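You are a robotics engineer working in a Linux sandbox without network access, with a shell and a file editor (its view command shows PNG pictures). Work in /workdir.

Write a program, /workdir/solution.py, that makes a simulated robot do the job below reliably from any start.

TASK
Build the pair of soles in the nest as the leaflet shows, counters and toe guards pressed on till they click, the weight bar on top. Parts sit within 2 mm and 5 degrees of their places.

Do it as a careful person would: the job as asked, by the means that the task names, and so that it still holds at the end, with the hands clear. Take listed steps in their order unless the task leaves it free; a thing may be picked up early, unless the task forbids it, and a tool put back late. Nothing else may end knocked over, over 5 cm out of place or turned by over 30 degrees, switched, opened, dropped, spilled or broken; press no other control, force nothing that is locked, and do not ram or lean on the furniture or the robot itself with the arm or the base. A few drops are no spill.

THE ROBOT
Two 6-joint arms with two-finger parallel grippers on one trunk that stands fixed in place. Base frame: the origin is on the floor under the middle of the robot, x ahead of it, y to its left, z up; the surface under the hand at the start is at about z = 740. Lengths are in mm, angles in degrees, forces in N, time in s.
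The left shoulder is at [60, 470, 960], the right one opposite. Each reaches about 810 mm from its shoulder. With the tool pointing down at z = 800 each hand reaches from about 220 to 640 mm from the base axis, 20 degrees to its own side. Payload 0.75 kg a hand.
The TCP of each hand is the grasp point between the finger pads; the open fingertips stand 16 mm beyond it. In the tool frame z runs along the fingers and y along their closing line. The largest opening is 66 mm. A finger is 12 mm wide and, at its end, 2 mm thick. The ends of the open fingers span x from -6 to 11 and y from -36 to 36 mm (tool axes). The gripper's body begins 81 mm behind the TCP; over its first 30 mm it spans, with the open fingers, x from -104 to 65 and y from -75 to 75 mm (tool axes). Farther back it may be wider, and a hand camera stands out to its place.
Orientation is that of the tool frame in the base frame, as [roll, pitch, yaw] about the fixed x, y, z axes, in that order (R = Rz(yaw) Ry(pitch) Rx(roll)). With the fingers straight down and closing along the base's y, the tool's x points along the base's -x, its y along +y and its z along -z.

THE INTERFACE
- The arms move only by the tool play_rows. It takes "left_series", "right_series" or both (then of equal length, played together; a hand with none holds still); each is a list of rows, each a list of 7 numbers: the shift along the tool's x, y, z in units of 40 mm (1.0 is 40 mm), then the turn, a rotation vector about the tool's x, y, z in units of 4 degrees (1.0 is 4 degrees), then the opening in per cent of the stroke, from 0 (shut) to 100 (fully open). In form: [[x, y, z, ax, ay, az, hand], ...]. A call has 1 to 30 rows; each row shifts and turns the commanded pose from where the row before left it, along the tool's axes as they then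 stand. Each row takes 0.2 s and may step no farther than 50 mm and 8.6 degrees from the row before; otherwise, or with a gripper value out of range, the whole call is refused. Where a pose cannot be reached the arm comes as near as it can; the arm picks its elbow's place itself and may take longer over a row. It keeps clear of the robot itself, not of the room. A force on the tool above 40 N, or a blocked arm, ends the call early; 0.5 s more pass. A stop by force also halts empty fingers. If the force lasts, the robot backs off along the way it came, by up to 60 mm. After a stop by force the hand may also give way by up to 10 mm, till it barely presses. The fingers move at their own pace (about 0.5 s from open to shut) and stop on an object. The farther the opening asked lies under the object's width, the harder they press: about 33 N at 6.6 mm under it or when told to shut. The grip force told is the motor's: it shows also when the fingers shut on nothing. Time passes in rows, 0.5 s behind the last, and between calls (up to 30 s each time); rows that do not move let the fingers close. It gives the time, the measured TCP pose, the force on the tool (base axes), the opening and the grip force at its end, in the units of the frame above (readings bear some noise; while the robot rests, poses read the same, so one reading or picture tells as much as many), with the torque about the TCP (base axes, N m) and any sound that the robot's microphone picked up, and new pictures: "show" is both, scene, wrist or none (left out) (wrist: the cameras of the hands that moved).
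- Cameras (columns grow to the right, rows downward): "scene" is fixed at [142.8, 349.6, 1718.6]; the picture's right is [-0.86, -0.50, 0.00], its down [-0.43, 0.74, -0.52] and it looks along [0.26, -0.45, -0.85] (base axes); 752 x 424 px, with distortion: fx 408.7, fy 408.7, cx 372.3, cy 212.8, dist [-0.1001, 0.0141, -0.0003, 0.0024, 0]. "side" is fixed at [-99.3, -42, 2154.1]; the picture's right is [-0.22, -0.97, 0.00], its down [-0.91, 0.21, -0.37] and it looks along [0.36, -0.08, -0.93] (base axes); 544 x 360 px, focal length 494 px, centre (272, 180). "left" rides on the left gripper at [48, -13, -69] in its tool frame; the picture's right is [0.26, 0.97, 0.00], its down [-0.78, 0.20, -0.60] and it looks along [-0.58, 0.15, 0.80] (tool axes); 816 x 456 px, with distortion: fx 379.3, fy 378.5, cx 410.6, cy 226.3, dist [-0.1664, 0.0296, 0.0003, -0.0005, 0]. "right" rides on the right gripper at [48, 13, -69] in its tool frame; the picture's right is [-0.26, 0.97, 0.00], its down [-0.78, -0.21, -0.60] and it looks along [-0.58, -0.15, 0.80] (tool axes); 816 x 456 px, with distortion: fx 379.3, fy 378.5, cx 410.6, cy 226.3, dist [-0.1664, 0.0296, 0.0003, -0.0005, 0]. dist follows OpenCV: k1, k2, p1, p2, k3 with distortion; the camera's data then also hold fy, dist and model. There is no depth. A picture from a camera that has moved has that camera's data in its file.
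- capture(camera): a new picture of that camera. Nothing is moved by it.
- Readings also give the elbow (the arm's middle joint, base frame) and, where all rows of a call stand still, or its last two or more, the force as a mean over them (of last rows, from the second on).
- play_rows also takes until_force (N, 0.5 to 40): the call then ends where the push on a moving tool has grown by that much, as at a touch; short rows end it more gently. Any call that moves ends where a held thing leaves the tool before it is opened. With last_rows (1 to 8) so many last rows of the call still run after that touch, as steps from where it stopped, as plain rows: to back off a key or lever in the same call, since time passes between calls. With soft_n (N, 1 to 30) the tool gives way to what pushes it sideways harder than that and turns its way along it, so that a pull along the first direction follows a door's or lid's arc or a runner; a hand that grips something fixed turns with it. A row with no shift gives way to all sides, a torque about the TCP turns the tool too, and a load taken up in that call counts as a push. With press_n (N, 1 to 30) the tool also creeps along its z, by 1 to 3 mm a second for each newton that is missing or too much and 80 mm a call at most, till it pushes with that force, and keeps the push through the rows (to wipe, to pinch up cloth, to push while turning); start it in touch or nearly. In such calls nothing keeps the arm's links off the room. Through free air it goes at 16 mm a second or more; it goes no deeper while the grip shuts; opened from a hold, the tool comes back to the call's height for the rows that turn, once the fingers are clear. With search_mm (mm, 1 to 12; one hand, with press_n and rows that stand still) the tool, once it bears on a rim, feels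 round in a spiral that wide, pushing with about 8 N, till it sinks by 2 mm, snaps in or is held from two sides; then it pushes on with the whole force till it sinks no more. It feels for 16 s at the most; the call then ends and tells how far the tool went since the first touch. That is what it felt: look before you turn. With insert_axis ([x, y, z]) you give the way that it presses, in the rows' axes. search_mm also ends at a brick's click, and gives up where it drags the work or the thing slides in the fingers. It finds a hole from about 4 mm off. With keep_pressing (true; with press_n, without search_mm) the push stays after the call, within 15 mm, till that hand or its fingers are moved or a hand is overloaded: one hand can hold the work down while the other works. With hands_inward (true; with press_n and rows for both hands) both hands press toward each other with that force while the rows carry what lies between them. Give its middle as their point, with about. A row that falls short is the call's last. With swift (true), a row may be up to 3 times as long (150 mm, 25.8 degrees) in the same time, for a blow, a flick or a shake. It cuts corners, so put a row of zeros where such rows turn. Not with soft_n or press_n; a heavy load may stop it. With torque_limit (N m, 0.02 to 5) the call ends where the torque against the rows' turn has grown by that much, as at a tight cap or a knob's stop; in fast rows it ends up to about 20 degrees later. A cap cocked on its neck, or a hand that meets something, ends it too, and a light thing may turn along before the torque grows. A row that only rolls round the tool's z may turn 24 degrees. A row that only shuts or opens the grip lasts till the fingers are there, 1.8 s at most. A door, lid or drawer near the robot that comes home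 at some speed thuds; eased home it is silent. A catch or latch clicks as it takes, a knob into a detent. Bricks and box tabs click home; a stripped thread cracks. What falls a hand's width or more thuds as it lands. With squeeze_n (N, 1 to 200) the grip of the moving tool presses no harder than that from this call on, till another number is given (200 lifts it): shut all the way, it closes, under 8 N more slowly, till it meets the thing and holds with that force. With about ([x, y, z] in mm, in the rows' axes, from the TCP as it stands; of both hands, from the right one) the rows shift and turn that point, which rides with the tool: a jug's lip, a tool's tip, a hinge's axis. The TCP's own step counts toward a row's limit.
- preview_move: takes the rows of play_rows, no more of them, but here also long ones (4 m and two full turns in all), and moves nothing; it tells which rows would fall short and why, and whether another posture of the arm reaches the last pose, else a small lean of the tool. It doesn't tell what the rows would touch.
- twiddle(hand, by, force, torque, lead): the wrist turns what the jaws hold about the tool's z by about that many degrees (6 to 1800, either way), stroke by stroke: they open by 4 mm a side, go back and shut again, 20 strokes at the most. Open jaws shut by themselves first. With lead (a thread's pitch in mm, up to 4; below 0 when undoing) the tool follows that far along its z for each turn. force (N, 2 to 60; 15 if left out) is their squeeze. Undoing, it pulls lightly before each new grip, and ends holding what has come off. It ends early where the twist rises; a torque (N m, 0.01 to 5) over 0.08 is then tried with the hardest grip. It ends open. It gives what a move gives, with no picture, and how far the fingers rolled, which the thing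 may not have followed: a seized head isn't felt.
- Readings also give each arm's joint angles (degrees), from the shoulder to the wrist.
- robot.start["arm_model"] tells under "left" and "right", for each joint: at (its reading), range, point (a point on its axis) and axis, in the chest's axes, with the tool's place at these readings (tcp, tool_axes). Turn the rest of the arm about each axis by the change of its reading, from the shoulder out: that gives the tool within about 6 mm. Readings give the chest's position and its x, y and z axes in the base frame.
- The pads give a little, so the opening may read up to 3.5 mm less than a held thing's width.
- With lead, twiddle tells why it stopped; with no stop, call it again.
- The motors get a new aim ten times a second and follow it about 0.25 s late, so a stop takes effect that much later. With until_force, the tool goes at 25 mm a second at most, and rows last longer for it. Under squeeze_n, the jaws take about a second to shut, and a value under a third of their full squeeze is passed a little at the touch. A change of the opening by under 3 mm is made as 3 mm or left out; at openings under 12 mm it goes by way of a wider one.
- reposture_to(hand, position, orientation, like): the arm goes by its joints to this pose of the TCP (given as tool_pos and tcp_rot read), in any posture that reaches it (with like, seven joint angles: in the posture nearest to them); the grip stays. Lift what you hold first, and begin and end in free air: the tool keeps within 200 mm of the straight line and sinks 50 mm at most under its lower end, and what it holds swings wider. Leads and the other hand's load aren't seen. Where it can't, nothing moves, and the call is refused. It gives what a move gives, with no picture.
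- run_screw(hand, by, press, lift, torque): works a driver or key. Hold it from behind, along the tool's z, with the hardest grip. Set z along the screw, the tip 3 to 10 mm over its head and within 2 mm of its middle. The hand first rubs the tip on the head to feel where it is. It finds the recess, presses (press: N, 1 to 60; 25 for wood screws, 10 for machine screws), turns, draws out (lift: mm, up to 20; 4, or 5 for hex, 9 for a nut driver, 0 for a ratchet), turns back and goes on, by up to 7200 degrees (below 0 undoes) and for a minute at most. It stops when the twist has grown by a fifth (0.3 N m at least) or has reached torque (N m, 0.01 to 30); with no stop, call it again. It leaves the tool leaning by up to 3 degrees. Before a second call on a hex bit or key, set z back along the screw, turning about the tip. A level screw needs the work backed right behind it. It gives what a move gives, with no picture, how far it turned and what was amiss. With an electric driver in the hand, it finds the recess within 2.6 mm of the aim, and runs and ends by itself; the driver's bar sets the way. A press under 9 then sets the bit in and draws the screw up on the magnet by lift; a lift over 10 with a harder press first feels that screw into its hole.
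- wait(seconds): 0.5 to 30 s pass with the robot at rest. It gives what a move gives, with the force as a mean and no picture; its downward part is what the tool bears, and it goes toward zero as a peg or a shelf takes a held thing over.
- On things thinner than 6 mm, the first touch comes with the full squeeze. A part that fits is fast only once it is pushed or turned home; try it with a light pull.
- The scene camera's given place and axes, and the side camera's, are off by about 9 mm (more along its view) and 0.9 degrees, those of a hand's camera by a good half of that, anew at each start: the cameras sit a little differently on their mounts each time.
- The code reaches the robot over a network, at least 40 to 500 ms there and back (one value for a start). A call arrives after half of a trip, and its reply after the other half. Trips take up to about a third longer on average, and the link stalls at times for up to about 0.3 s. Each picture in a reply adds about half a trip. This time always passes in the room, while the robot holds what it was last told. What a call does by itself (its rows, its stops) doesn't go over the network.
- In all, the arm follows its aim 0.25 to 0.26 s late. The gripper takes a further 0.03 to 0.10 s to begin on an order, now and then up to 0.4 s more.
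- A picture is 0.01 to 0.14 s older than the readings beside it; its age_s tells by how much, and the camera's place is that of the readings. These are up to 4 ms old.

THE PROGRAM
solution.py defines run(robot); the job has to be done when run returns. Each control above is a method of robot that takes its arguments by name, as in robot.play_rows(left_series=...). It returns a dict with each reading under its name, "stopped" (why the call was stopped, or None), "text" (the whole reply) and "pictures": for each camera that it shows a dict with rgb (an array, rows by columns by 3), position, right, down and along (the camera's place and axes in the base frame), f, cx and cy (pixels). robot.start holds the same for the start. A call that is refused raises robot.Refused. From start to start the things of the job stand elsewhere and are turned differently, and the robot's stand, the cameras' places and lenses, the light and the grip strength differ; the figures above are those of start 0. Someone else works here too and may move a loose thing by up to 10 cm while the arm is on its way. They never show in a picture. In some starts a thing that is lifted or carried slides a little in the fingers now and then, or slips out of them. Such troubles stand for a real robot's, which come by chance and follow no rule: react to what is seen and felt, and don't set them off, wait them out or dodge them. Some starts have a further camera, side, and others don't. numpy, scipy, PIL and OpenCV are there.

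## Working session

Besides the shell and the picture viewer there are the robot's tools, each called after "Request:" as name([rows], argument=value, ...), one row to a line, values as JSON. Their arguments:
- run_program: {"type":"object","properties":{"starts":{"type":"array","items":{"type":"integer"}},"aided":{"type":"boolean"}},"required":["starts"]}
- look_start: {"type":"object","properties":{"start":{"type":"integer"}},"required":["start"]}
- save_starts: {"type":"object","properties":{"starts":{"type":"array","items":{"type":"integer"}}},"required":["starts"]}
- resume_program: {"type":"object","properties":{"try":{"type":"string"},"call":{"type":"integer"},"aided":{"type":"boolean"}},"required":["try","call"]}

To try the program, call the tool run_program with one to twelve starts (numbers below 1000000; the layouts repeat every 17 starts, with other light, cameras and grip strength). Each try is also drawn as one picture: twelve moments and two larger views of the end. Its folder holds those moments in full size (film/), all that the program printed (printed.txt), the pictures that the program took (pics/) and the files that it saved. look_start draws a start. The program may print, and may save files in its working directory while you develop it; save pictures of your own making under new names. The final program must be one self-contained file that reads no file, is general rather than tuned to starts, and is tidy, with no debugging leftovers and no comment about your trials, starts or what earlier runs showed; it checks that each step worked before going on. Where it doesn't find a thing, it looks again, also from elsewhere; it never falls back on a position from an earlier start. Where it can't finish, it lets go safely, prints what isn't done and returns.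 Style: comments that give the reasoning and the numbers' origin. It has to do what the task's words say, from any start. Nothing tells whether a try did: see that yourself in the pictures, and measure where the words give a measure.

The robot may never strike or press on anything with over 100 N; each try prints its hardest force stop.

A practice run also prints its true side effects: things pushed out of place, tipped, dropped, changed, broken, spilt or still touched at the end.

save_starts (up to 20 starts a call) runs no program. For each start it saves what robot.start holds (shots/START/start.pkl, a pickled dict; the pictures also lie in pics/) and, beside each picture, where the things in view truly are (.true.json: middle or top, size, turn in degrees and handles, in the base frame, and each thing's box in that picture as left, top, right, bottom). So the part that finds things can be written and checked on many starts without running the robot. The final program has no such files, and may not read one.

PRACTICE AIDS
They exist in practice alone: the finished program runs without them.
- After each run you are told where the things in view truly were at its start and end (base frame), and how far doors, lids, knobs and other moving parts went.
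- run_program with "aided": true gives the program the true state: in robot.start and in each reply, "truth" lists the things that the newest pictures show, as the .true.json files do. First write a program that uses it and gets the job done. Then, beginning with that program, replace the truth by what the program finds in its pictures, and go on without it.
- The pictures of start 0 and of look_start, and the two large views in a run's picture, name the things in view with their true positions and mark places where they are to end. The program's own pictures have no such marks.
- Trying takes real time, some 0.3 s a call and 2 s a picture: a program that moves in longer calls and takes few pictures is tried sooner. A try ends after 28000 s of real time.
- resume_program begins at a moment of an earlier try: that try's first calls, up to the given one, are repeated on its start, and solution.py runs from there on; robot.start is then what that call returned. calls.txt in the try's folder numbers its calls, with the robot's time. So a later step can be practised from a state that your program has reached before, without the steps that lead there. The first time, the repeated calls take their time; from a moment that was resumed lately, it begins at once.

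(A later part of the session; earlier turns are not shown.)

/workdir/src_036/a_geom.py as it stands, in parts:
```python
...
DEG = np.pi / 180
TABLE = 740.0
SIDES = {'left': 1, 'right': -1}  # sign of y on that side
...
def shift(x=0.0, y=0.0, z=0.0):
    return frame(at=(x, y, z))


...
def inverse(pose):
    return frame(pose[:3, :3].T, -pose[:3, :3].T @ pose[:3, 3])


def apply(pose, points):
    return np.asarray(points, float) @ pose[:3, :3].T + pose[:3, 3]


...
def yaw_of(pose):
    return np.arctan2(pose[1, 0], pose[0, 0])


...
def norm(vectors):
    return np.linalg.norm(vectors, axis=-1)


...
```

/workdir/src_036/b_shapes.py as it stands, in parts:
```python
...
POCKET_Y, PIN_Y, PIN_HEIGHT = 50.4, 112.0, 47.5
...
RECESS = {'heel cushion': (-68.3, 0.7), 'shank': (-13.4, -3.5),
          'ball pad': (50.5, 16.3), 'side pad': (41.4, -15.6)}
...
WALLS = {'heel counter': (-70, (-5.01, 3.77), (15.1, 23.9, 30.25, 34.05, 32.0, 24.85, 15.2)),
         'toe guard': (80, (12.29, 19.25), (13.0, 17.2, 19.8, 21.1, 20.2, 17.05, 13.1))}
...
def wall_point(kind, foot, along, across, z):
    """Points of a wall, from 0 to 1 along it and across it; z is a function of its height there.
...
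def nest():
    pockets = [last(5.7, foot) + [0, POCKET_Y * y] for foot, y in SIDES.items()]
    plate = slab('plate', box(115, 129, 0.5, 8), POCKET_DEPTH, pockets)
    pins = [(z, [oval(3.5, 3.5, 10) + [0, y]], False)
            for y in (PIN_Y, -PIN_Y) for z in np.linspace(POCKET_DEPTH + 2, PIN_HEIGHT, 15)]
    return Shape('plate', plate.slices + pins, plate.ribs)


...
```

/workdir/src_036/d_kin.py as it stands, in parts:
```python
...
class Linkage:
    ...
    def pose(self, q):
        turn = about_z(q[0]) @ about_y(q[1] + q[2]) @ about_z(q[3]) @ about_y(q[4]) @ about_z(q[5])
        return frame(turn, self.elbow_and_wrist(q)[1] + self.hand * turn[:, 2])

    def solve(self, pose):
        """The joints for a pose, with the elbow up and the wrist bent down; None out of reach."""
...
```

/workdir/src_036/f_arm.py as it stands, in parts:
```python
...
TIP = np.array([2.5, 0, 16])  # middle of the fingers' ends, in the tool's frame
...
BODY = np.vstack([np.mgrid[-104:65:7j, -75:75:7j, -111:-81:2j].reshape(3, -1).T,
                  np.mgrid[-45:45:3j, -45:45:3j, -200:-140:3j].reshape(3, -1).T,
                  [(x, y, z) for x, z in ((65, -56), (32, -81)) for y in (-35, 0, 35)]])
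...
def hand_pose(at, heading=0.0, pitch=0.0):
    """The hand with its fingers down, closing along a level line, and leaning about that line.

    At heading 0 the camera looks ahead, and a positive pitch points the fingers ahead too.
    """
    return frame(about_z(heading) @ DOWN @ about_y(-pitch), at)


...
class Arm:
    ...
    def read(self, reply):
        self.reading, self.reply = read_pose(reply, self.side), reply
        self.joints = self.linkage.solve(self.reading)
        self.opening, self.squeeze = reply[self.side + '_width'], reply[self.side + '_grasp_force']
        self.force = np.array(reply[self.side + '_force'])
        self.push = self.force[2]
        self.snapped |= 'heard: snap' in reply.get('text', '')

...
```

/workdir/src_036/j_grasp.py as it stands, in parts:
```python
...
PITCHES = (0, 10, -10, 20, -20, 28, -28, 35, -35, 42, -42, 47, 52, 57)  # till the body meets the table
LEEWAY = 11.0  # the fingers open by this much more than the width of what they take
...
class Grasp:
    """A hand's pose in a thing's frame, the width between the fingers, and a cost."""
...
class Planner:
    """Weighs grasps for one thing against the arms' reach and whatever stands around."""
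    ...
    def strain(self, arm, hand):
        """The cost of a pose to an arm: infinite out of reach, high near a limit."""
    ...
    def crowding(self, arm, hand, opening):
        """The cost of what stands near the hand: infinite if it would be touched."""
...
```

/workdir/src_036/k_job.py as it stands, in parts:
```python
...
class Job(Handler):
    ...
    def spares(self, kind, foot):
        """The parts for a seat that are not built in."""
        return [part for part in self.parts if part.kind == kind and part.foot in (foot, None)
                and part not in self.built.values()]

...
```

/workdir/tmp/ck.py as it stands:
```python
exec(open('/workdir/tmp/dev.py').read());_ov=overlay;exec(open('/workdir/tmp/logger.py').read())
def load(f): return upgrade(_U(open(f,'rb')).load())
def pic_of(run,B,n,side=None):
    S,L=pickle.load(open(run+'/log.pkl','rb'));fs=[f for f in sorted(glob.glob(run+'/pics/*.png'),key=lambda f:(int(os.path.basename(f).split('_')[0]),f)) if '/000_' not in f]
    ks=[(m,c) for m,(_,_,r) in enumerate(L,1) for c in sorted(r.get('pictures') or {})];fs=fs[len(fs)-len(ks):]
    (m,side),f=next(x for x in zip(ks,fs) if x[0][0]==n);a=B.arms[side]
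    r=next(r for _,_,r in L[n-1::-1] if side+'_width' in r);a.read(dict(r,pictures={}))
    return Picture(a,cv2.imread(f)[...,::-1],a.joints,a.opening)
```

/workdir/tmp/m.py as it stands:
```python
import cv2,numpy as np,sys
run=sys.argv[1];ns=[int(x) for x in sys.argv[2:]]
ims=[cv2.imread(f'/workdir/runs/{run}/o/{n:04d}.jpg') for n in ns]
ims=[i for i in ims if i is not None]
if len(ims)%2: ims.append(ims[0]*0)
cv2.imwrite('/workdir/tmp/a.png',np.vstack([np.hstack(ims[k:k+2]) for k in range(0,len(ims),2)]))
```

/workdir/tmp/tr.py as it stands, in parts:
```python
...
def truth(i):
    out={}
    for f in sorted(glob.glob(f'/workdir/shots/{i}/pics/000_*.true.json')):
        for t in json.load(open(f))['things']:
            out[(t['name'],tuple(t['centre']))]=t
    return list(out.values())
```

```bash
cd /workdir; cat src/d_kin.py; cat > tmp/y1.py <<'EOF'
exec(open('/workdir/tmp/ck.py').read())
def note(*a,**k): pass
job=load(sorted(glob.glob('/workdir/runs/036_start36/ck/*'))[-1])
t=job.spares('heel counter','left')[0];arm=job.arms['left'];L=arm.linkage
print(t.pose,yaw_of(t.pose)/DEG,L.__dict__)
top=apply(t.pose,wall_point(t.kind,t.foot,np.linspace(0,1,11),.5,lambda h:h));print(np.c_[top,norm(top[:,:2]-L.shoulder[:2])])
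b=np.arctan2(*(t.pose[:2,3]-L.shoulder[:2])[::-1])
for tipz in (1,6,12,20,28):
  for pitch in (42,47,52,57,62,67):
    best=None
    for r in range(640,820,2):
        h=hand_pose((0,0,0),b,pitch*DEG);h=shift(*(np.r_[L.shoulder[:2]+r*np.array([np.cos(b),np.sin(b)]),TABLE+tipz]-apply(h,TIP)))@h
        if arm.solve(h,1*DEG) is not None: best=r;low=apply(h,BODY)[:,2].min()-TABLE
    print(tipz,pitch,best,round(low,1),end=' | ')
  print()
EOF
python tmp/y1.py; python tmp/m.py 036_start36 376 377
```

```text
# ---------------------------------------------------------------- kinematics

def read_pose(reply, side):
    roll, pitch, yaw = np.radians(reply[side + '_tcp_rot'])
    turn = rotation([0, 0, yaw]) @ rotation([0, pitch, 0]) @ rotation([roll, 0, 0])
    return frame(turn, reply[side + '_tool_pos'])


def about_y(angle):
    c, s = np.cos(angle), np.sin(angle)
    return np.array([[c, 0, s], [0, 1, 0], [-s, 0, c]])


def about_z(angle):
    c, s = np.cos(angle), np.sin(angle)
    return np.array([[c, -s, 0], [s, c, 0], [0, 0, 1]])


class Linkage:
    """An arm as its motors read it: waist, shoulder, elbow and a wrist of three meeting axes."""

    def __init__(self, start, side):
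        model = start['arm_model'][side]
        points = np.array(model['point'])
        upper = points[3] - points[1]
        self.shoulder = points[1] + start['chest position']
        self.upper, self.fore = norm(upper), norm(points[5] - points[3])
        self.hand = norm(model['tcp'] - points[5])
        # The upper arm is cranked, and leans by that much where the shoulder reads zero.
        rise = points[5] - points[3]
        self.crank = (np.arccos(rise[2] / self.fore) - np.arccos(upper @ rise / self.upper / self.fore)
                      - model['at'][1] * DEG)
        self.low, self.high = np.radians(model['range'])[[0, 1, 3, 4, 5, 6]].T
        self.low[4] = 8 * DEG  # a straight wrist could flip over, unseen in the tool's pose

    def elbow_and_wrist(self, q):
        waist = about_z(q[0])
        elbow = self.shoulder + self.upper * waist @ about_y(q[1] + self.crank)[:, 2]
        return elbow, elbow + self.fore * waist @ about_y(q[1] + q[2])[:, 2]

    def pose(self, q):
        turn = about_z(q[0]) @ about_y(q[1] + q[2]) @ about_z(q[3]) @ about_y(q[4]) @ about_z(q[5])
        return frame(turn, self.elbow_and_wrist(q)[1] + self.hand * turn[:, 2])

    def solve(self, pose):
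        """The joints for a pose, with the elbow up and the wrist bent down; None out of reach."""
        x, y, z = pose[:3, 3] - self.hand * pose[:3, 2] - self.shoulder
        cosine = (x * x + y * y + z * z - self.upper ** 2 - self.fore ** 2) / (
            2 * self.upper * self.fore)
        if abs(cosine) > 1:
            return None
        bend = np.arccos(cosine)
        rise = np.arctan2(np.hypot(x, y), z) - np.arctan2(self.fore * np.sin(bend),
                                                          self.upper + self.fore * cosine)
        waist = np.arctan2(y, x)
        rest = (about_z(waist) @ about_y(rise + bend)).T @ pose[:3, :3]
        return np.array([waist, rise - self.crank, bend + self.crank,
                         np.arctan2(rest[1, 2], rest[0, 2]), np.arccos(np.clip(rest[2, 2], -1, 1)),
                         np.arctan2(rest[2, 1], -rest[2, 0])])


class Calibration:
    """How the true hand differs from the readings: a twist of the arm's base, zero errors of
    joints 2 to 5, and a twist of the hand. Those of joints 1 and 6 are part of the twists."""

    SPREAD = np.r_[spread((8, 8, 3), (0.4, 0.4, 1.5)), np.array([0.5, 0.5, 3, 2]) * DEG,
                   spread((0.7, 0.7, 1), (0.25, 0.25, 4))]

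    def __init__(self, linkage):
        self.linkage, self.value, self.prior = linkage, np.zeros(16), np.zeros(16)

    def parts(self, value):
        shoulder = self.linkage.shoulder
        return (shift(*shoulder) @ from_twist(value[:6]) @ shift(*-shoulder),
                np.r_[0, value[6:10], 0], from_twist(value[10:]))

    def hand(self, joints, change=0.0):
        base, zero, tool = self.parts(self.value + change)
        return base @ self.linkage.pose(joints + zero) @ tool

    def joints(self, hand):
        base, zero, tool = self.parts(self.value)
        joints = self.linkage.solve(inverse(base) @ hand @ inverse(tool))
        return None if joints is None else wrap(joints - zero)

    def slopes(self, joints):
        back = inverse(self.hand(joints))
        return np.array([to_twist(back @ self.hand(joints, d)) for d in np.eye(16) / 1e4]).T * 1e4

    def offset(self):
        return self.value - self.prior

    def correct(self, step):
        self.value = self.value + step

[[  0.15   0.99   0.   774.36]
 [ -0.99   0.15  -0.   193.99]
 [ -0.    -0.     1.   739.99]
 [  0.     0.     0.     1.  ]] -81.38600349531585 {'shoulder': array([ 59.8, 470. , 960. ]), 'upper': np.float64(305.8251788195341), 'fore': np.float64(299.9884331103451), 'hand': np.float64(199.72005407569867), 'crank': np.float64(0.1959975253279701), 'low': array([-3.05, -1.82,  0.03, -3.05,  0.14, -3.05]), 'high': array([3.05, 1.22, 3.11, 3.05, 2.2 , 3.05])}
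[[756.18 159.94 755.09 762.29]
 [751.32 171.44 760.72 753.22]
 [747.75 183.8  765.32 745.11]
 [746.58 196.7  769.12 739.16]
 [749.83 209.97 772.25 737.4 ]
 [759.76 219.51 774.04 743.43]
 [772.87 222.52 773.55 754.79]
 [786.33 220.37 770.89 768.22]
 [796.08 210.55 766.56 780.66]
 [800.87 198.29 761.13 789.31]
 [803.21 185.87 755.19 795.86]]
1 42 722 12.7 | 1 47 730 4.4 | 1 52 736 -3.9 | 1 57 None -3.9 | 1 62 None -3.9 | 1 67 None -3.9 | 
6 42 724 17.7 | 6 47 732 9.4 | 6 52 738 1.1 | 6 57 None 1.1 | 6 62 None 1.1 | 6 67 None 1.1 | 
12 42 726 23.7 | 12 47 736 15.4 | 12 52 742 7.1 | 12 57 None 7.1 | 12 62 None 7.1 | 12 67 None 7.1 | 
20 42 730 31.7 | 20 47 738 23.4 | 20 52 746 15.1 | 20 57 None 15.1 | 20 62 None 15.1 | 20 67 None 15.1 | 
28 42 732 39.7 | 28 47 742 31.4 | 28 52 748 23.1 | 28 57 None 23.1 | 28 62 None 23.1 | 28 67 None 23.1 | 
```

View /workdir/runs/036_start36/film.png

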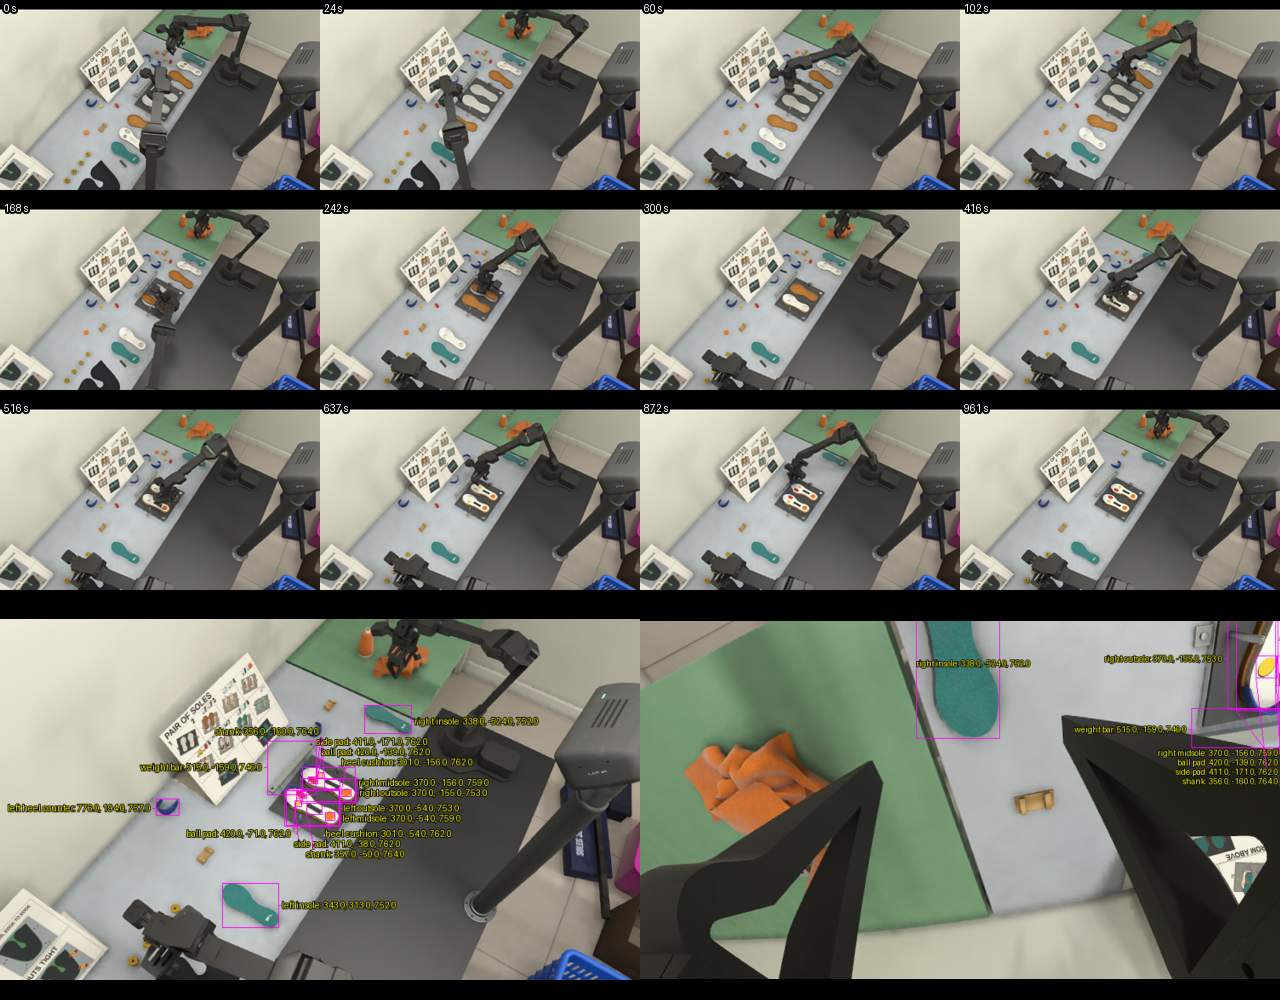

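```bash
cd /workdir; grep -B3 "not where it was" runs/0{22,25,31,36}_*/out.txt | grep -E "view|hunt" | sed 's/runs.//; s/.out.txt//; s/  */ /g' | cut -c1-150; echo; grep -c SETBACK runs/036_*/out.txt | tr '\n' ' '; grep -h SETBACK runs/036_*/out.txt | cut -c12- | sort | uniq -c; cat tmp/tr.py; ls shots | head -30
```

```text
025_start17- 107 295 view (225, 225) [ 0.25 0.06 0.13 -0. -0.03 -1.28] [319.95 41.12 740.13]
025_start17- 108 298 view (0, 234) [0. 0. 0. 0. 0. 0.] [319.95 41.12 740.13]
025_start17- 111 308 hunt left midsole 3 [246.9 51.98 740.04]
025_start19- 287 689 view (27, 28) [ 0.24 -0.31 0. 0. 0. 0.2 ] [574.42 88.18 739.94]
025_start19- 288 691 view (0, 40) [0. 0. 0. 0. 0. 0.] [574.42 88.18 739.94]
025_start19- 291 703 hunt ball pad 3 [520. 57.91 740.01]
025_start20- 455 1025 view (0, 40) [0. 0. 0. 0. 0. 0.] [490.11 19.61 740. ]
025_start20- 458 1039 hunt left toe guard 3 [477.68 21.64 761.63]
025_start20- 487 1092 view (0, 49) [0. 0. 0. 0. 0. 0.] [404.5 62.74 740. ]
025_start20- 490 1102 hunt left toe guard 3 [401.66 61.8 762.46]
025_start21- 207 536 view (15, 40) [ 0.39 0.6 -0.06 -0.03 0.05 0. ] [249.21 46.9 760.65]
025_start21- 210 546 hunt heel cushion 3 [248.41 47.48 757.48]
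025_start27- 374 819 view (35, 35) [ 0.07 0.05 -0.02 -0. -0. -0.06] [555.76 95.71 739.83]
025_start27- 375 822 view (0, 40) [ 0.01 -0.01 -0. -0. -0. 0. ] [555.76 95.72 739.83]
025_start27- 379 835 hunt ball pad 3 [522.04 44.81 739.96]
025_start31- 68 300 hunt shank 4 False
025_start31- 70 314 hunt shank 2 False
025_start31- 72 329 hunt shank 2 [446.7 -64.14 746.41]
031_start18- 209 502 view (5, 38) [-0.02 -0.04 -0. -0. 0. -0.01] [322.13 60.2 740.06]
031_start18- 212 515 hunt shank 3 [324.29 65.06 739.71]
031_start23- 338 813 view (27, 29) [ 0.35 -0.5 -0. 0. 0. -0.31] [542.26 -38.45 740.21]
031_start23- 339 815 view (0, 35) [0. 0. 0. 0. 0. 0.] [542.26 -38.45 740.21]
031_start23- 342 825 hunt right toe guard 3 [533.64 -0.97 740.05]
031_start24- 116 342 view (217, 217) [-0.13 -0.28 -0.01 0. -0. 0.11] [348.91 261.57 740.03]
031_start24- 117 344 view (0, 233) [ 0.05 0.05 0. 0. -0. -0.03] [348.96 261.63 740.03]
031_start24- 120 355 hunt left midsole 3 [322.78 179.07 739.95]
031_start24- 377 954 hunt left toe guard 3 False
031_start24- 380 964 hunt left toe guard 3 False
031_start24- 392 1002 hunt left toe guard 12 [655.88 215.91 753.15]
031_start24- 396 1027 hunt left toe guard 3 False
031_start24- 399 1038 hunt left toe guard 3 False
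031_start24- 411 1075 hunt left toe guard 12 [647.87 213.91 759.02]
031_start24- 444 1200 hunt left toe guard 12 False
031_start24- 457 1244 hunt left toe guard 12 False
031_start24- 470 1286 hunt left toe guard 12 False
031_start24- 487 1359 hunt left toe guard 3 False
031_start24- 490 1370 hunt left toe guard 3 False
031_start24- 502 1407 hunt left toe guard 12 [656.07 216.02 753.32]
031_start24- 506 1438 hunt left toe guard 3 False
031_start24- 509 1448 hunt left toe guard 3 False
031_start24- 521 1486 hunt left toe guard 12 [645.99 227.21 740.02]
031_start24- 525 1508 hunt left toe guard 3 False
031_start24- 528 1519 hunt left toe guard 3 False
031_start24- 540 1556 hunt left toe guard 12 [646.58 226.83 740.04]
031_start24- 559 1627 hunt left toe guard 12 False
031_start24- 572 1671 hunt left toe guard 12 False
031_start24- 585 1715 hunt left toe guard 12 [657.2 221.95 739.39]
031_start24- 617 1832 hunt left toe guard 12 False
031_start24- 630 1876 hunt left toe guard 12 False
031_start24- 643 1920 hunt left toe guard 12 False
031_start24- 660 1992 hunt left toe guard 3 False
031_start24- 663 2003 hunt left toe guard 3 False
031_start24- 675 2040 hunt left toe guard 12 [650.12 215.27 757.15]
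031_start24- 694 2116 hunt left toe guard 12 False
031_start24- 707 2162 hunt left toe guard 12 False
031_start24- 720 2207 hunt left toe guard 12 [632.26 214.32 761.71]
031_start24- 752 2327 hunt left toe guard 12 False
031_start24- 765 2372 hunt left toe guard 12 False
031_start24- 778 2415 hunt left toe guard 12 False
031_start24- 795 2488 hunt left toe guard 3 False
031_start24- 798 2499 hunt left toe guard 3 False
031_start24- 810 2536 hunt left toe guard 12 [648.52 213.89 759.47]
031_start25- 198 490 view (0, 70) [-0.03 0.1 0.01 -0.03 -0. -0.02] [ 429.15 -485.31 739.71]
031_start25- 201 500 hunt shank 3 [ 456.26 -421. 738.94]
031_start34- 174 486 view (70, 70) [-0.04 0.2 -0.03 -0. -0.01 -0.2 ] [ 481.32 -381.21 739.89]
031_start34- 175 489 view (1, 70) [-0.11 0.13 0. -0. -0. -0.05] [ 481.2 -381.32 739.89]
031_start34- 178 499 hunt shank 3 [ 427.51 -411.14 740.07]
036_start35- 477 1030 view (8, 93) [ 0.09 -0.03 -0. -0. -0. -0.01] [463.55 -82.87 739.59]
036_start35- 480 1041 hunt weight bar 3 [467.59 -83.04 739.9 ] 0
036_start36- 374 912 view (0, 12) [0. 0. 0. 0. 0. 0.] [730.34 164.44 740.1 ]
036_start36- 374 912 hunt left heel counter 0 False 0
036_start36- 376 919 hunt left heel counter 2 [774.42 194.16 740.02] 0
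036_start37- 165 509 view (44, 44) [-0.05 -0.03 0. 0.16 0. 0.02] [434.4 156.44 739.88]
036_start37- 166 511 view (0, 70) [-0.01 -0.02 0. -0. -0. -0.01] [434.42 156.43 739.89]
036_start37- 169 524 hunt shank 3 [382.89 225.91 740.04] 0

runs/036_start35/out.txt:1 runs/036_start36/out.txt:14 runs/036_start37/out.txt:2 runs/036_start38/out.txt:0 runs/036_start39/out.txt:0 runs/036_start41/out.txt:1 runs/036_start43/out.txt:0 runs/036_start44/out.txt:0 runs/036_start46/out.txt:0 runs/036_start48/out.txt:0       1 SETBACK a pose is out of reach
      1 SETBACK it does not go in
      3 SETBACK it is not where it was
     13 SETBACK no arm can take the left heel counter
import json,glob
def truth(i):
    out={}
    for f in sorted(glob.glob(f'/workdir/shots/{i}/pics/000_*.true.json')):
        for t in json.load(open(f))['things']:
            out[(t['name'],tuple(t['centre']))]=t
    return list(out.values())
0
1
10
11
12
13
14
15
16
2
3
4
5
6
7
8
9
```

```bash
cd /workdir; cat > tmp/y2.py <<'EOF'
import sys;sys.path.insert(0,'tmp');from tr import truth
import numpy as np,collections
R=collections.defaultdict(list);rng=np.random.default_rng(0)
for i in range(17):
    for t in truth(i):
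        c=np.array(t['centre'][:2]);n=t['name'].replace('left ','').replace('right ','')
        d=rng.uniform(35,100,2000);a=rng.uniform(0,6.283,2000);p=c+np.c_[d*np.cos(a),d*np.sin(a)]
        r=lambda p:np.minimum(np.hypot(p[...,0]-60,p[...,1]-470),np.hypot(p[...,0]-60,p[...,1]+470))
        R[n].append((r(c),(r(p)>715).mean(),(r(p)>740).mean(),(r(p)>770).mean()))
tot=[]
for n,v in R.items():
    v=np.array(v);print(n,len(v),np.sort(v[:,0])[-4:].round(),v[:,1:].mean(0).round(3));tot+=list(v[:,1:])
print(np.mean(tot,0))
EOF
python tmp/y2.py; cat src/h_room.py
```

```text
outsole 34 [478. 495. 501. 526.] [0. 0. 0.]
midsole 34 [389. 416. 423. 459.] [0. 0. 0.]
heel cushion 34 [643. 646. 656. 717.] [0.024 0.012 0.005]
ball pad 34 [629. 642. 654. 672.] [0.014 0.004 0.   ]
side pad 34 [607. 633. 634. 682.] [0.012 0.005 0.001]
shank 34 [606. 630. 674. 685.] [0.019 0.008 0.001]
insole 34 [335. 336. 347. 382.] [0. 0. 0.]
weight bar 17 [620. 620. 626. 626.] [0.001 0.    0.   ]
heel counter 17 [623. 635. 725. 738.] [0.069 0.048 0.027]
[0.01288971 0.0065386  0.00256985]

# ---------------------------------------------------------------- free space

CELL = 2.0
CELLS = np.mgrid[100:900:CELL, -800:800:CELL].transpose(1, 2, 0)


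def at_cells(grid, points):
    index = np.rint((points[..., :2] - CELLS[0, 0]) / CELL).astype(int)
    index = np.clip(index, 0, np.subtract(grid.shape, 1))
    return grid[index[..., 0], index[..., 1]]


def heights(things):
    """The height of these things over each cell of the table."""
    grid = np.full(CELLS.shape[:2], TABLE, 'f4')
    cuts = []
    for thing in things:
        for z, contours, _ in [(0, [thing.shape.outline[:, :2]], False), *thing.shape.slices]:
            contours = [apply(thing.pose, lift(c, z)) for c in contours]
            cuts.append((contours[0][:, 2].mean(), contours))
    for z, contours in sorted(cuts, key=lambda cut: cut[0]):
        polygons = [np.rint((c[:, 1::-1] - CELLS[0, 0, ::-1]) / CELL * 8).astype('i4')
                    for c in contours]
        cv2.fillPoly(grid, polygons, float(z), shift=3)
    return grid


def grown(grid, margin):
    size = 2 * round(margin / CELL) + 1
    return cv2.dilate(grid, cv2.getStructuringElement(cv2.MORPH_ELLIPSE, (size, size)))


def finger_points(opening):
    corners = finger_corners(opening, [0, 3, 6, 10, 15, 20, 27, 35, 45, 60, 80])
    corners[..., 0] -= 2.3 * (corners[..., 0] < 0)  # the pads reach past the visible far edge
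    return np.vstack([(corners + share * (np.roll(corners, 1, 1) - corners)).reshape(-1, 3)
                      for share in (0, 0.33, 0.67)])


def footprint(thing, pose):
    """Points all over the underside of a thing at a pose."""
    outline = thing.shape.outline
    shares = [1] if thing.kind in WALLS and not thing.roll else np.linspace(0.05, 1, 8)
    return apply(pose, np.vstack([outline * share for share in shares]))


def gap(points, others):
    """The distance of each point from the nearest other one, seen from above."""
    return cKDTree(others[:, :2]).query(points[:, :2])[0]


class Leaflet:
    """The board behind the nest: A3 in a frame, leaning back by 31 degrees from its lower edge."""

    HALF, HEIGHT, LEAN = 215.0, 262.0, 0.6

    def __init__(self, pictures, cameras, nest_pose):
        # Its paper is warmer in colour than the table; the edges are where that contrast is best.
        warmth = [np.clip(chroma_of(picture.image) @ [1, -1], 0, 0.2) for picture in pictures]

        def contrast(pose, points, inward):
            total = 0
            for picture, camera, image in zip(pictures, cameras, warmth):
                pair = project(apply(inverse(camera) @ pose, [points + inward, points - inward]))
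                seen = (in_view(pair) & (at_pixels(picture.fingers, pair) == 0)).all(0)
                total += [1, -1] @ at_pixels(image, pair) @ seen
            return total

        foot = np.linspace((0, -150, 0), (0, 150, 0), 30)
        ahead = nest_pose @ shift(z=TABLE - POCKET_FLOOR)
        self.pose = max((ahead @ flat(x, 0, 0, yaw * DEG) for x in range(180, 380, 3)
                         for yaw in range(-12, 13, 2)), key=lambda p: contrast(p, foot, [6, 0, 0]))
        side = np.outer(np.linspace(5, 150, 20), [self.LEAN, 0, 1])
        out = np.repeat([(0, 1, 0), (0, -1, 0)], 20, 0)
        self.pose = max((self.pose @ shift(y=y) for y in range(-120, 121, 3)), key=lambda p: contrast(
            p, np.vstack([side, side]) + self.HALF * out, -5 * out))

    def blot_out(self, picture, camera):
        """Keeps the search off the printed parts, which begin 20 mm up the board."""
        corners = [(self.LEAN * z, self.HALF * y, z) for y, z in (
            (1, 20), (-1, 20), (-1, self.HEIGHT), (1, self.HEIGHT), (1, 20))]
        border = np.vstack([np.linspace(a, b, 20) for a, b in zip(corners, corners[1:])])
        border = apply(inverse(camera) @ self.pose, border)
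        if border[:, 2].max() > 50:
            cv2.fillPoly(picture.blind, [project(border[border[:, 2] > 50]).astype('i4')], 255)

    def touches(self, points, margin):
        x, y, z = apply(inverse(self.pose), points).T
        return bool(((abs(y) < self.HALF + margin) & (z < self.HEIGHT + margin)
                     & (x > self.LEAN * z - margin) & (x < self.LEAN * self.HEIGHT + 40)).any())
```

```bash
cd /workdir; cat > tmp/y3.py <<'EOF'
exec(open('/workdir/tmp/ck.py').read())
def note(*a,**k): pass
job=load(sorted(glob.glob('/workdir/runs/036_start36/ck/*'))[-1])
t=job.spares('heel counter','left')[0];arm=job.arms['left'];L=arm.linkage
pl=Planner(job,t)
for a in np.linspace(.1,.9,13):
    p,q=(wall_point(t.kind,t.foot,np.array([a]),c,lambda h:h)[0] for c in (0,1))
    for turn in (-70,-55,-40,-20,0,20,40,55,70):
        for flip in (0,np.pi):
            for pitch in PITCHES+(55,):
                g=Grasp((*(p+q)[:2]/2,p[2]-7),np.arctan2(*(q-p)[1::-1])+np.pi/2+turn*DEG+flip,pitch*DEG,p[2],3.4,0,LEEWAY+abs(turn)/3,True)
                s=pl.strain(arm,t.pose@g.hand)
                if s<np.inf: print(round(a,2),turn,pitch,round(s,1),pl.crowding(arm,t.pose@g.hand,g.opening),arm.solve(t.pose@g.hand,0)/DEG)
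EOF
python tmp/y3.py
```

```text
0.3 70 52 10.6 0.0 [-20.88  67.48  45.66  -4.73  14.54  -3.2 ]
0.43 -70 52 10.4 0.0 [-20.14  66.76  46.35   4.53  14.66 -13.99]
0.5 -40 55 10.5 0.0 [-20.01  67.41  46.63  15.2   11.2  -25.62]
```

```bash
cd /workdir; cat > tmp/y4.py <<'EOF'
exec(open('/workdir/tmp/ck.py').read())
def nominal(job,kind,foot):
    o=job.nest.pose@shift(y=POCKET_Y*SIDES[foot])
    if kind=='outsole': return o
    m=o@shift(z=4)
    if kind in RECESS: x,y=RECESS[kind];return m@shift(x,-SIDES[foot]*y,0)
    if kind in WALLS: return m@shift(WALLS[kind][0],0,0)
    return m
def off(job,kind,foot):
    return (inverse(nominal(job,kind,foot))@job.built[kind,foot].pose)[:2,3]
for run in sorted(glob.glob(sys.argv[1])):
    st={}
    for f in sorted(glob.glob(run+'/ck/*')):
        job=load(f);st[len(job.built)]=job if len(job.built) not in st or len(job.built)==18 else st[len(job.built)]
    for foot in SIDES:
        s=run[-2:]+foot[0]
        for n in (2,4,12,14,16,18):
            if n in st: s+=' |%d '%n+' '.join('%4.1f,%4.1f'%tuple(off(st[n],k,foot)) for k in (('outsole',) if n==2 else ('outsole','midsole') if n in(4,16) else ('midsole',)))
        if 16 in st: s+=' || '+' '.join('%.1f'%norm(off(st[16],k,foot)) for k in (*RECESS,*WALLS))
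        if 18 in st: s+=' ins %.1f'%norm(off(st[18],'insole',foot))
        print(s)
EOF
python tmp/y4.py 'runs/03[16]_start*'
```

```text
18l |2  0.2,-0.3 |4  0.3,-0.1  0.3, 0.5 |12  0.4, 0.4 |14 -0.2, 0.0 |16 -0.1,-0.5 -0.5,-0.0 |18  0.4,-0.2 || 1.1 0.3 0.6 0.9 0.6 0.9 ins 1.2
18r |2 -0.0,-0.1 |4  0.2,-0.3 -0.3,-0.4 |12 -0.3,-0.4 |14  0.5,-0.0 |16  1.1, 0.1  1.0,-0.1 |18  1.6,-0.7 || 1.1 0.7 1.0 1.0 0.8 1.0 ins 1.9
22l |2  0.2,-0.2 |4  0.0, 0.0 -0.5,-0.2 |12 -0.4,-0.6 |14 -0.8,-0.0 |16  0.6, 0.4 -0.5, 0.7 |18 -0.4, 0.0 || 2.2 1.8 1.1 0.9 1.4 0.5 ins 0.9
22r |2  0.2, 0.0 |4  0.3, 0.1 -0.2,-0.2 |12 -0.1,-0.4 |14  0.1,-0.2 |16  0.0, 0.0 -0.4,-0.3 |18  0.2,-0.7 || 1.3 0.8 1.3 0.9 1.0 1.1 ins 1.0
23l |2 -0.5,-0.4 |4 -0.4, 0.8 -0.7, 1.4 |12 -0.6, 1.1 |14  0.9, 0.1 |16  0.4,-0.1  0.0, 0.0 |18 -1.0,-1.0 || 0.5 0.8 0.2 0.3 1.3 1.4 ins 0.9
23r |2 -0.2, 0.2 |4 -0.1, 0.0 -0.1,-0.3 |12  0.3,-0.4 |14  0.1,-0.3 |16  0.1,-0.6  0.3,-0.8 |18  0.5,-0.5 || 1.5 0.6 1.2 1.1 0.9 0.5 ins 1.1
24l |2 -0.1,-1.0 |4 -0.3,-0.2 -0.6, 0.4 |12 -0.9, 0.8
24r |2  1.2,-0.9 |4  1.5,-0.7  1.4,-1.1 |12  1.2,-0.9
25l |2 -0.2,-1.0 |4 -0.4,-0.8 -0.3,-0.1 |12 -0.4,-0.2 |14 -0.5, 0.1 |16 -0.1,-0.1 -0.9, 0.4 |18 -1.1,-0.8 || 2.4 1.7 1.2 0.9 1.0 0.8 ins 1.3
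25r |2 -0.1, 0.5 |4 -0.2,-0.5 -0.6,-0.4 |12 -0.5,-0.1 |14 -0.6, 0.4 |16 -0.6,-0.3 -0.7, 0.1 |18 -0.6, 0.7 || 0.4 0.6 1.4 1.2 0.8 0.6 ins 1.6
28l |2  0.4,-0.2 |4  0.5,-0.4  0.6,-0.5 |12  0.5,-0.6 |14  0.5,-0.3 |16  0.4,-0.6  0.5,-1.0 |18  3.7,-5.3 || 1.0 0.5 1.1 1.1 0.2 0.4 ins 1.7
28r |2 -0.1, 0.0 |4  0.2,-0.1 -0.3,-0.4 |12 -0.4,-0.3 |14 -0.0,-0.2 |16 -0.1, 0.0 -0.6,-0.4 |18 -0.7,-0.1 || 1.3 0.6 1.0 0.5 1.0 1.6 ins 1.2
30l |2 -0.5,-0.4 |4 -0.3,-0.5 -0.3, 0.2 |12 -0.3, 0.2 |14  0.7, 0.7 |16  0.4,-0.1  0.3, 0.0 |18  0.3, 0.0 || 0.8 0.7 1.0 0.5 0.8 0.3 ins 1.2
30r |2 -0.4, 0.2 |4 -0.2,-0.3 -0.4,-0.6 |12 -0.3,-0.5 |14 -0.3, 0.0 |16  0.7,-0.3  1.4, 0.0 |18  1.5, 0.5 || 2.2 1.4 1.3 2.0 1.4 1.4 ins 1.4
32l |2  0.1,-0.9 |4  0.3,-0.0  0.6, 0.4 |12  0.7, 0.6 |14  0.5,-0.2 |16  1.1,-0.3  0.7,-0.5 |18  0.5,-0.5 || 1.0 1.0 1.0 0.8 1.2 2.3 ins 1.8
32r |2  0.2, 0.5 |4 -0.0,-0.2 -0.4, 0.4 |12  0.0, 0.8 |14 -0.6, 0.3 |16 -0.4,-0.2 -0.8,-0.0 |18 -0.8, 0.2 || 1.7 0.5 1.4 1.0 1.0 1.1 ins 1.3
33l |2 -0.5,-0.2 |4 -0.4, 0.2 -0.5, 0.9 |12 -0.4, 0.9 |14  0.7, 0.9 |16 -0.1,-0.2 -0.4, 0.3 |18 -0.5, 0.2 || 1.8 0.9 0.6 0.6 1.0 0.8 ins 0.8
33r |2 -0.1, 0.2 |4  0.0,-0.1 -0.2,-0.4 |12 -0.2,-0.3 |14  0.9,-0.2 |16  0.4, 0.2 -0.0, 0.5 |18 -0.7, 2.0 || 1.2 0.7 1.1 1.0 0.5 0.3 ins 1.3
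34l |2  0.2,-0.4 |4 -0.1,-0.5 -0.7,-0.6 |12  0.4, 0.4 |14  1.1, 0.2 |16  1.1, 0.6  0.8, 0.6 |18  0.9, 0.5 || 1.5 2.2 1.2 0.6 1.5 1.7 ins 0.5
34r |2 -0.1,-0.1 |4  0.0, 0.0 -0.5,-0.3 |12 -0.4,-0.1 |14 -0.2,-1.0 |16 -0.4,-0.3 -0.3,-0.7 |18  0.2,-0.7 || 0.5 1.2 1.0 1.0 1.0 0.2 ins 0.9
35l |2  1.0,-0.1 |4  0.8, 0.2  0.7, 0.5 |12  0.8, 0.3 |14  1.3, 0.8 |16  0.7, 0.4  0.5, 0.9 |18  0.6, 0.3 || 1.2 1.3 1.5 1.4 1.2 0.7 ins 0.4
35r |2  0.1, 0.0 |4  0.2, 0.0 -0.2,-0.2 |12 -0.1,-0.4 |14 -0.5,-0.9 |16 -0.4,-0.9 -0.6,-1.3 |18 -0.5,-1.2 || 2.0 1.1 1.1 1.0 1.2 0.2 ins 2.5
36l |2 -0.3,-0.4 |4 -0.0, 0.1 -0.5, 0.8 |12 -0.3, 0.7 |14 -0.3, 0.8
36r |2 -0.2, 0.0 |4 -0.1,-0.1 -0.4,-0.6 |12 -0.4,-0.4 |14 -0.1,-0.6
37l |2 -0.5,-0.3 |4 -0.3, 0.3 -1.1, 0.1 |12 -1.1, 0.2 |14 -0.1,-0.6 |16  0.1,-0.6 -0.5,-0.6 |18 -0.6, 0.3 || 0.2 0.3 0.8 1.1 0.5 0.7 ins 1.2
37r |2 -0.2,-0.0 |4  0.2,-0.8 -0.4,-0.6 |12 -0.4,-0.3 |14  0.8,-0.3 |16  0.4,-0.1  0.7,-0.1 |18  0.9, 0.2 || 2.0 1.1 1.2 1.3 1.3 1.3 ins 1.0
38l |2 -0.3, 0.3 |4 -0.1, 0.2 -0.2, 0.0 |12  0.0, 0.3 |14  1.6,-0.4 |16  1.4,-0.5  1.1,-1.0 |18  0.7,-0.6 || 1.7 0.9 2.2 1.5 1.1 1.0 ins 1.5
38r |2 -0.1, 0.2 |4  0.0,-0.6 -0.2,-0.7 |12  0.1,-0.3 |14  0.3, 0.3 |16  0.9, 0.4  0.6, 0.9 |18  0.5, 1.1 || 0.8 1.4 2.1 2.0 0.5 1.6 ins 1.2
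39l |2 -0.1, 0.2 |4  0.2, 0.8 -0.1, 1.1 |12  0.0, 1.1 |14  0.1, 0.1 |16 -0.1, 0.2 -0.6,-0.3 |18 -0.5,-0.3 || 1.3 1.2 0.7 1.1 0.5 1.5 ins 1.2
39r |2  0.2, 0.0 |4  0.2,-0.2 -0.3,-0.3 |12 -0.2,-0.1 |14  0.2, 0.3 |16 -0.0, 0.1 -0.4, 0.1 |18 -0.4, 0.3 || 1.0 0.3 1.9 1.4 0.9 1.4 ins 1.2
41l |2  0.4, 0.0 |4  0.0, 0.2 -0.1, 0.8 |12 -0.1, 0.4 |14 -0.1, 0.7 |16  0.1,-0.3 -0.4,-0.1 |18 -0.9,-0.6 || 0.7 0.3 1.2 1.2 0.3 0.3 ins 1.2
41r |2  0.1, 0.0 |4  0.6,-0.3  0.8,-0.6 |12  0.8,-0.7 |14 -0.0,-1.0 |16 -0.1,-0.6 -0.3,-1.1 |18 -0.0,-1.1 || 1.7 0.9 0.3 0.2 1.0 0.3 ins 1.1
43l |2  0.0,-0.3 |4 -0.2,-0.3 -0.5,-0.4 |12 -0.4,-0.8 |14 -0.9,-0.5 |16 -0.3, 0.1 -0.8, 0.0 |18 -0.5,-0.5 || 2.6 1.7 1.4 1.5 1.3 0.8 ins 1.7
43r |2 -0.1, 0.3 |4 -0.1,-0.1 -0.4,-0.5 |12 -0.4,-0.7 |14 -0.3,-0.7 |16 -0.1,-0.6 -0.2,-0.7 |18  0.2,-0.4 || 0.8 0.3 0.2 0.7 0.7 0.2 ins 0.4
44l |2  0.5,-0.2 |4  0.2,-0.8  0.3,-0.9 |12  0.4,-1.0 |14  1.1,-0.5 |16  1.2, 0.2  1.2,-0.0 |18  1.8,-1.7 || 1.5 1.1 0.6 2.0 1.7 1.4 ins 1.9
44r |2 -0.2, 0.2 |4 -0.3, 0.2 -0.6,-0.3 |12 -0.5,-0.3 |14 -0.2,-1.3 |16 -0.1,-0.7 -0.8,-1.2 |18 -0.7,-1.5 || 1.7 1.1 1.4 1.4 1.2 0.1 ins 2.2
46l |2 -0.1,-0.2 |4 -0.2,-0.4 -0.3, 0.0 |12 -0.2, 0.0 |14 -0.9, 0.8 |16 -0.2, 0.6 -0.7, 0.7 |18 -0.5, 1.2 || 1.5 1.7 1.2 1.7 1.2 0.8 ins 1.1
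46r |2  0.6,-0.4 |4  0.7,-0.6  0.3,-1.0 |12  0.4,-0.9 |14 -0.1,-0.8 |16  0.3,-0.9 -0.1,-1.3 |18 -0.2, 0.2 || 1.7 1.6 0.9 1.6 0.9 1.1 ins 0.9
48l |2  0.2,-0.2 |4 -0.2,-0.8 -0.5,-0.8 |12 -0.4,-0.8 |14 -0.4,-0.8 |16  0.2,-0.4 -0.2,-0.8 |18  0.0,-1.0 || 1.3 0.1 2.5 1.6 0.8 0.8 ins 1.7
48r |2  0.0, 0.0 |4  0.1,-0.5 -0.4,-0.3 |12 -0.2,-0.1 |14  1.4,-0.3 |16  1.1,-0.0  1.6, 0.2 |18  2.1, 0.1 || 2.2 2.0 2.3 2.3 0.9 0.8 ins 0.7
```

```bash
cd /workdir; python - <<'EOF'
import json,glob
for f in sorted(glob.glob('/workdir/shots/14/pics/000_*.true.json'))[:4]:
    d=json.load(open(f));print(f,{k:(v if k!='things' else len(v)) for k,v in d.items()});print(d['things'][:1])
EOF
ls start0 start0/pics; cat runs/036_start48/printed.txt | head; tail -3 runs/036_start48/calls.txt
```

```text
/workdir/shots/14/pics/000_left.true.json {'time_s': 0.0, 'things': 16}
[{'name': 'left outsole', 'centre': [284.0, 22.0, 745.0], 'size': [78.0, 201.0, 10.0], 'yaw': -91.0, 'tilt': 0, 'foot_top_z': [740.0, 750.0], 'box': [377, -47, 509, 81]}]
/workdir/shots/14/pics/000_right.true.json {'time_s': 0.0, 'things': 16}
[{'name': 'left outsole', 'centre': [284.0, 22.0, 745.0], 'size': [78.0, 201.0, 10.0], 'yaw': -91.0, 'tilt': 0, 'foot_top_z': [740.0, 750.0], 'box': [730, -14, 819, 61]}]
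/workdir/shots/14/pics/000_scene.true.json {'time_s': 0.0, 'things': 16}
[{'name': 'left outsole', 'centre': [284.0, 22.0, 745.0], 'size': [78.0, 201.0, 10.0], 'yaw': -91.0, 'tilt': 0, 'foot_top_z': [740.0, 750.0], 'box': [284, 186, 340, 211]}]
/workdir/shots/14/pics/000_side.true.json {'time_s': 0.0, 'things': 16}
[{'name': 'left outsole', 'centre': [284.0, 22.0, 745.0], 'size': [78.0, 201.0, 10.0], 'yaw': -91.0, 'tilt': 0, 'foot_top_z': [740.0, 750.0], 'box': [263, 136, 303, 167]}]
start0:
pics

start0/pics:
000_left.json
000_left.png
000_right.json
000_right.png
000_scene.json
000_scene.png
000_side.json
000_side.png
END None [] sim 1304
589 1295.6 s play_rows
590 1300.5 s play_rows
591 1303.8 s play_rows
```

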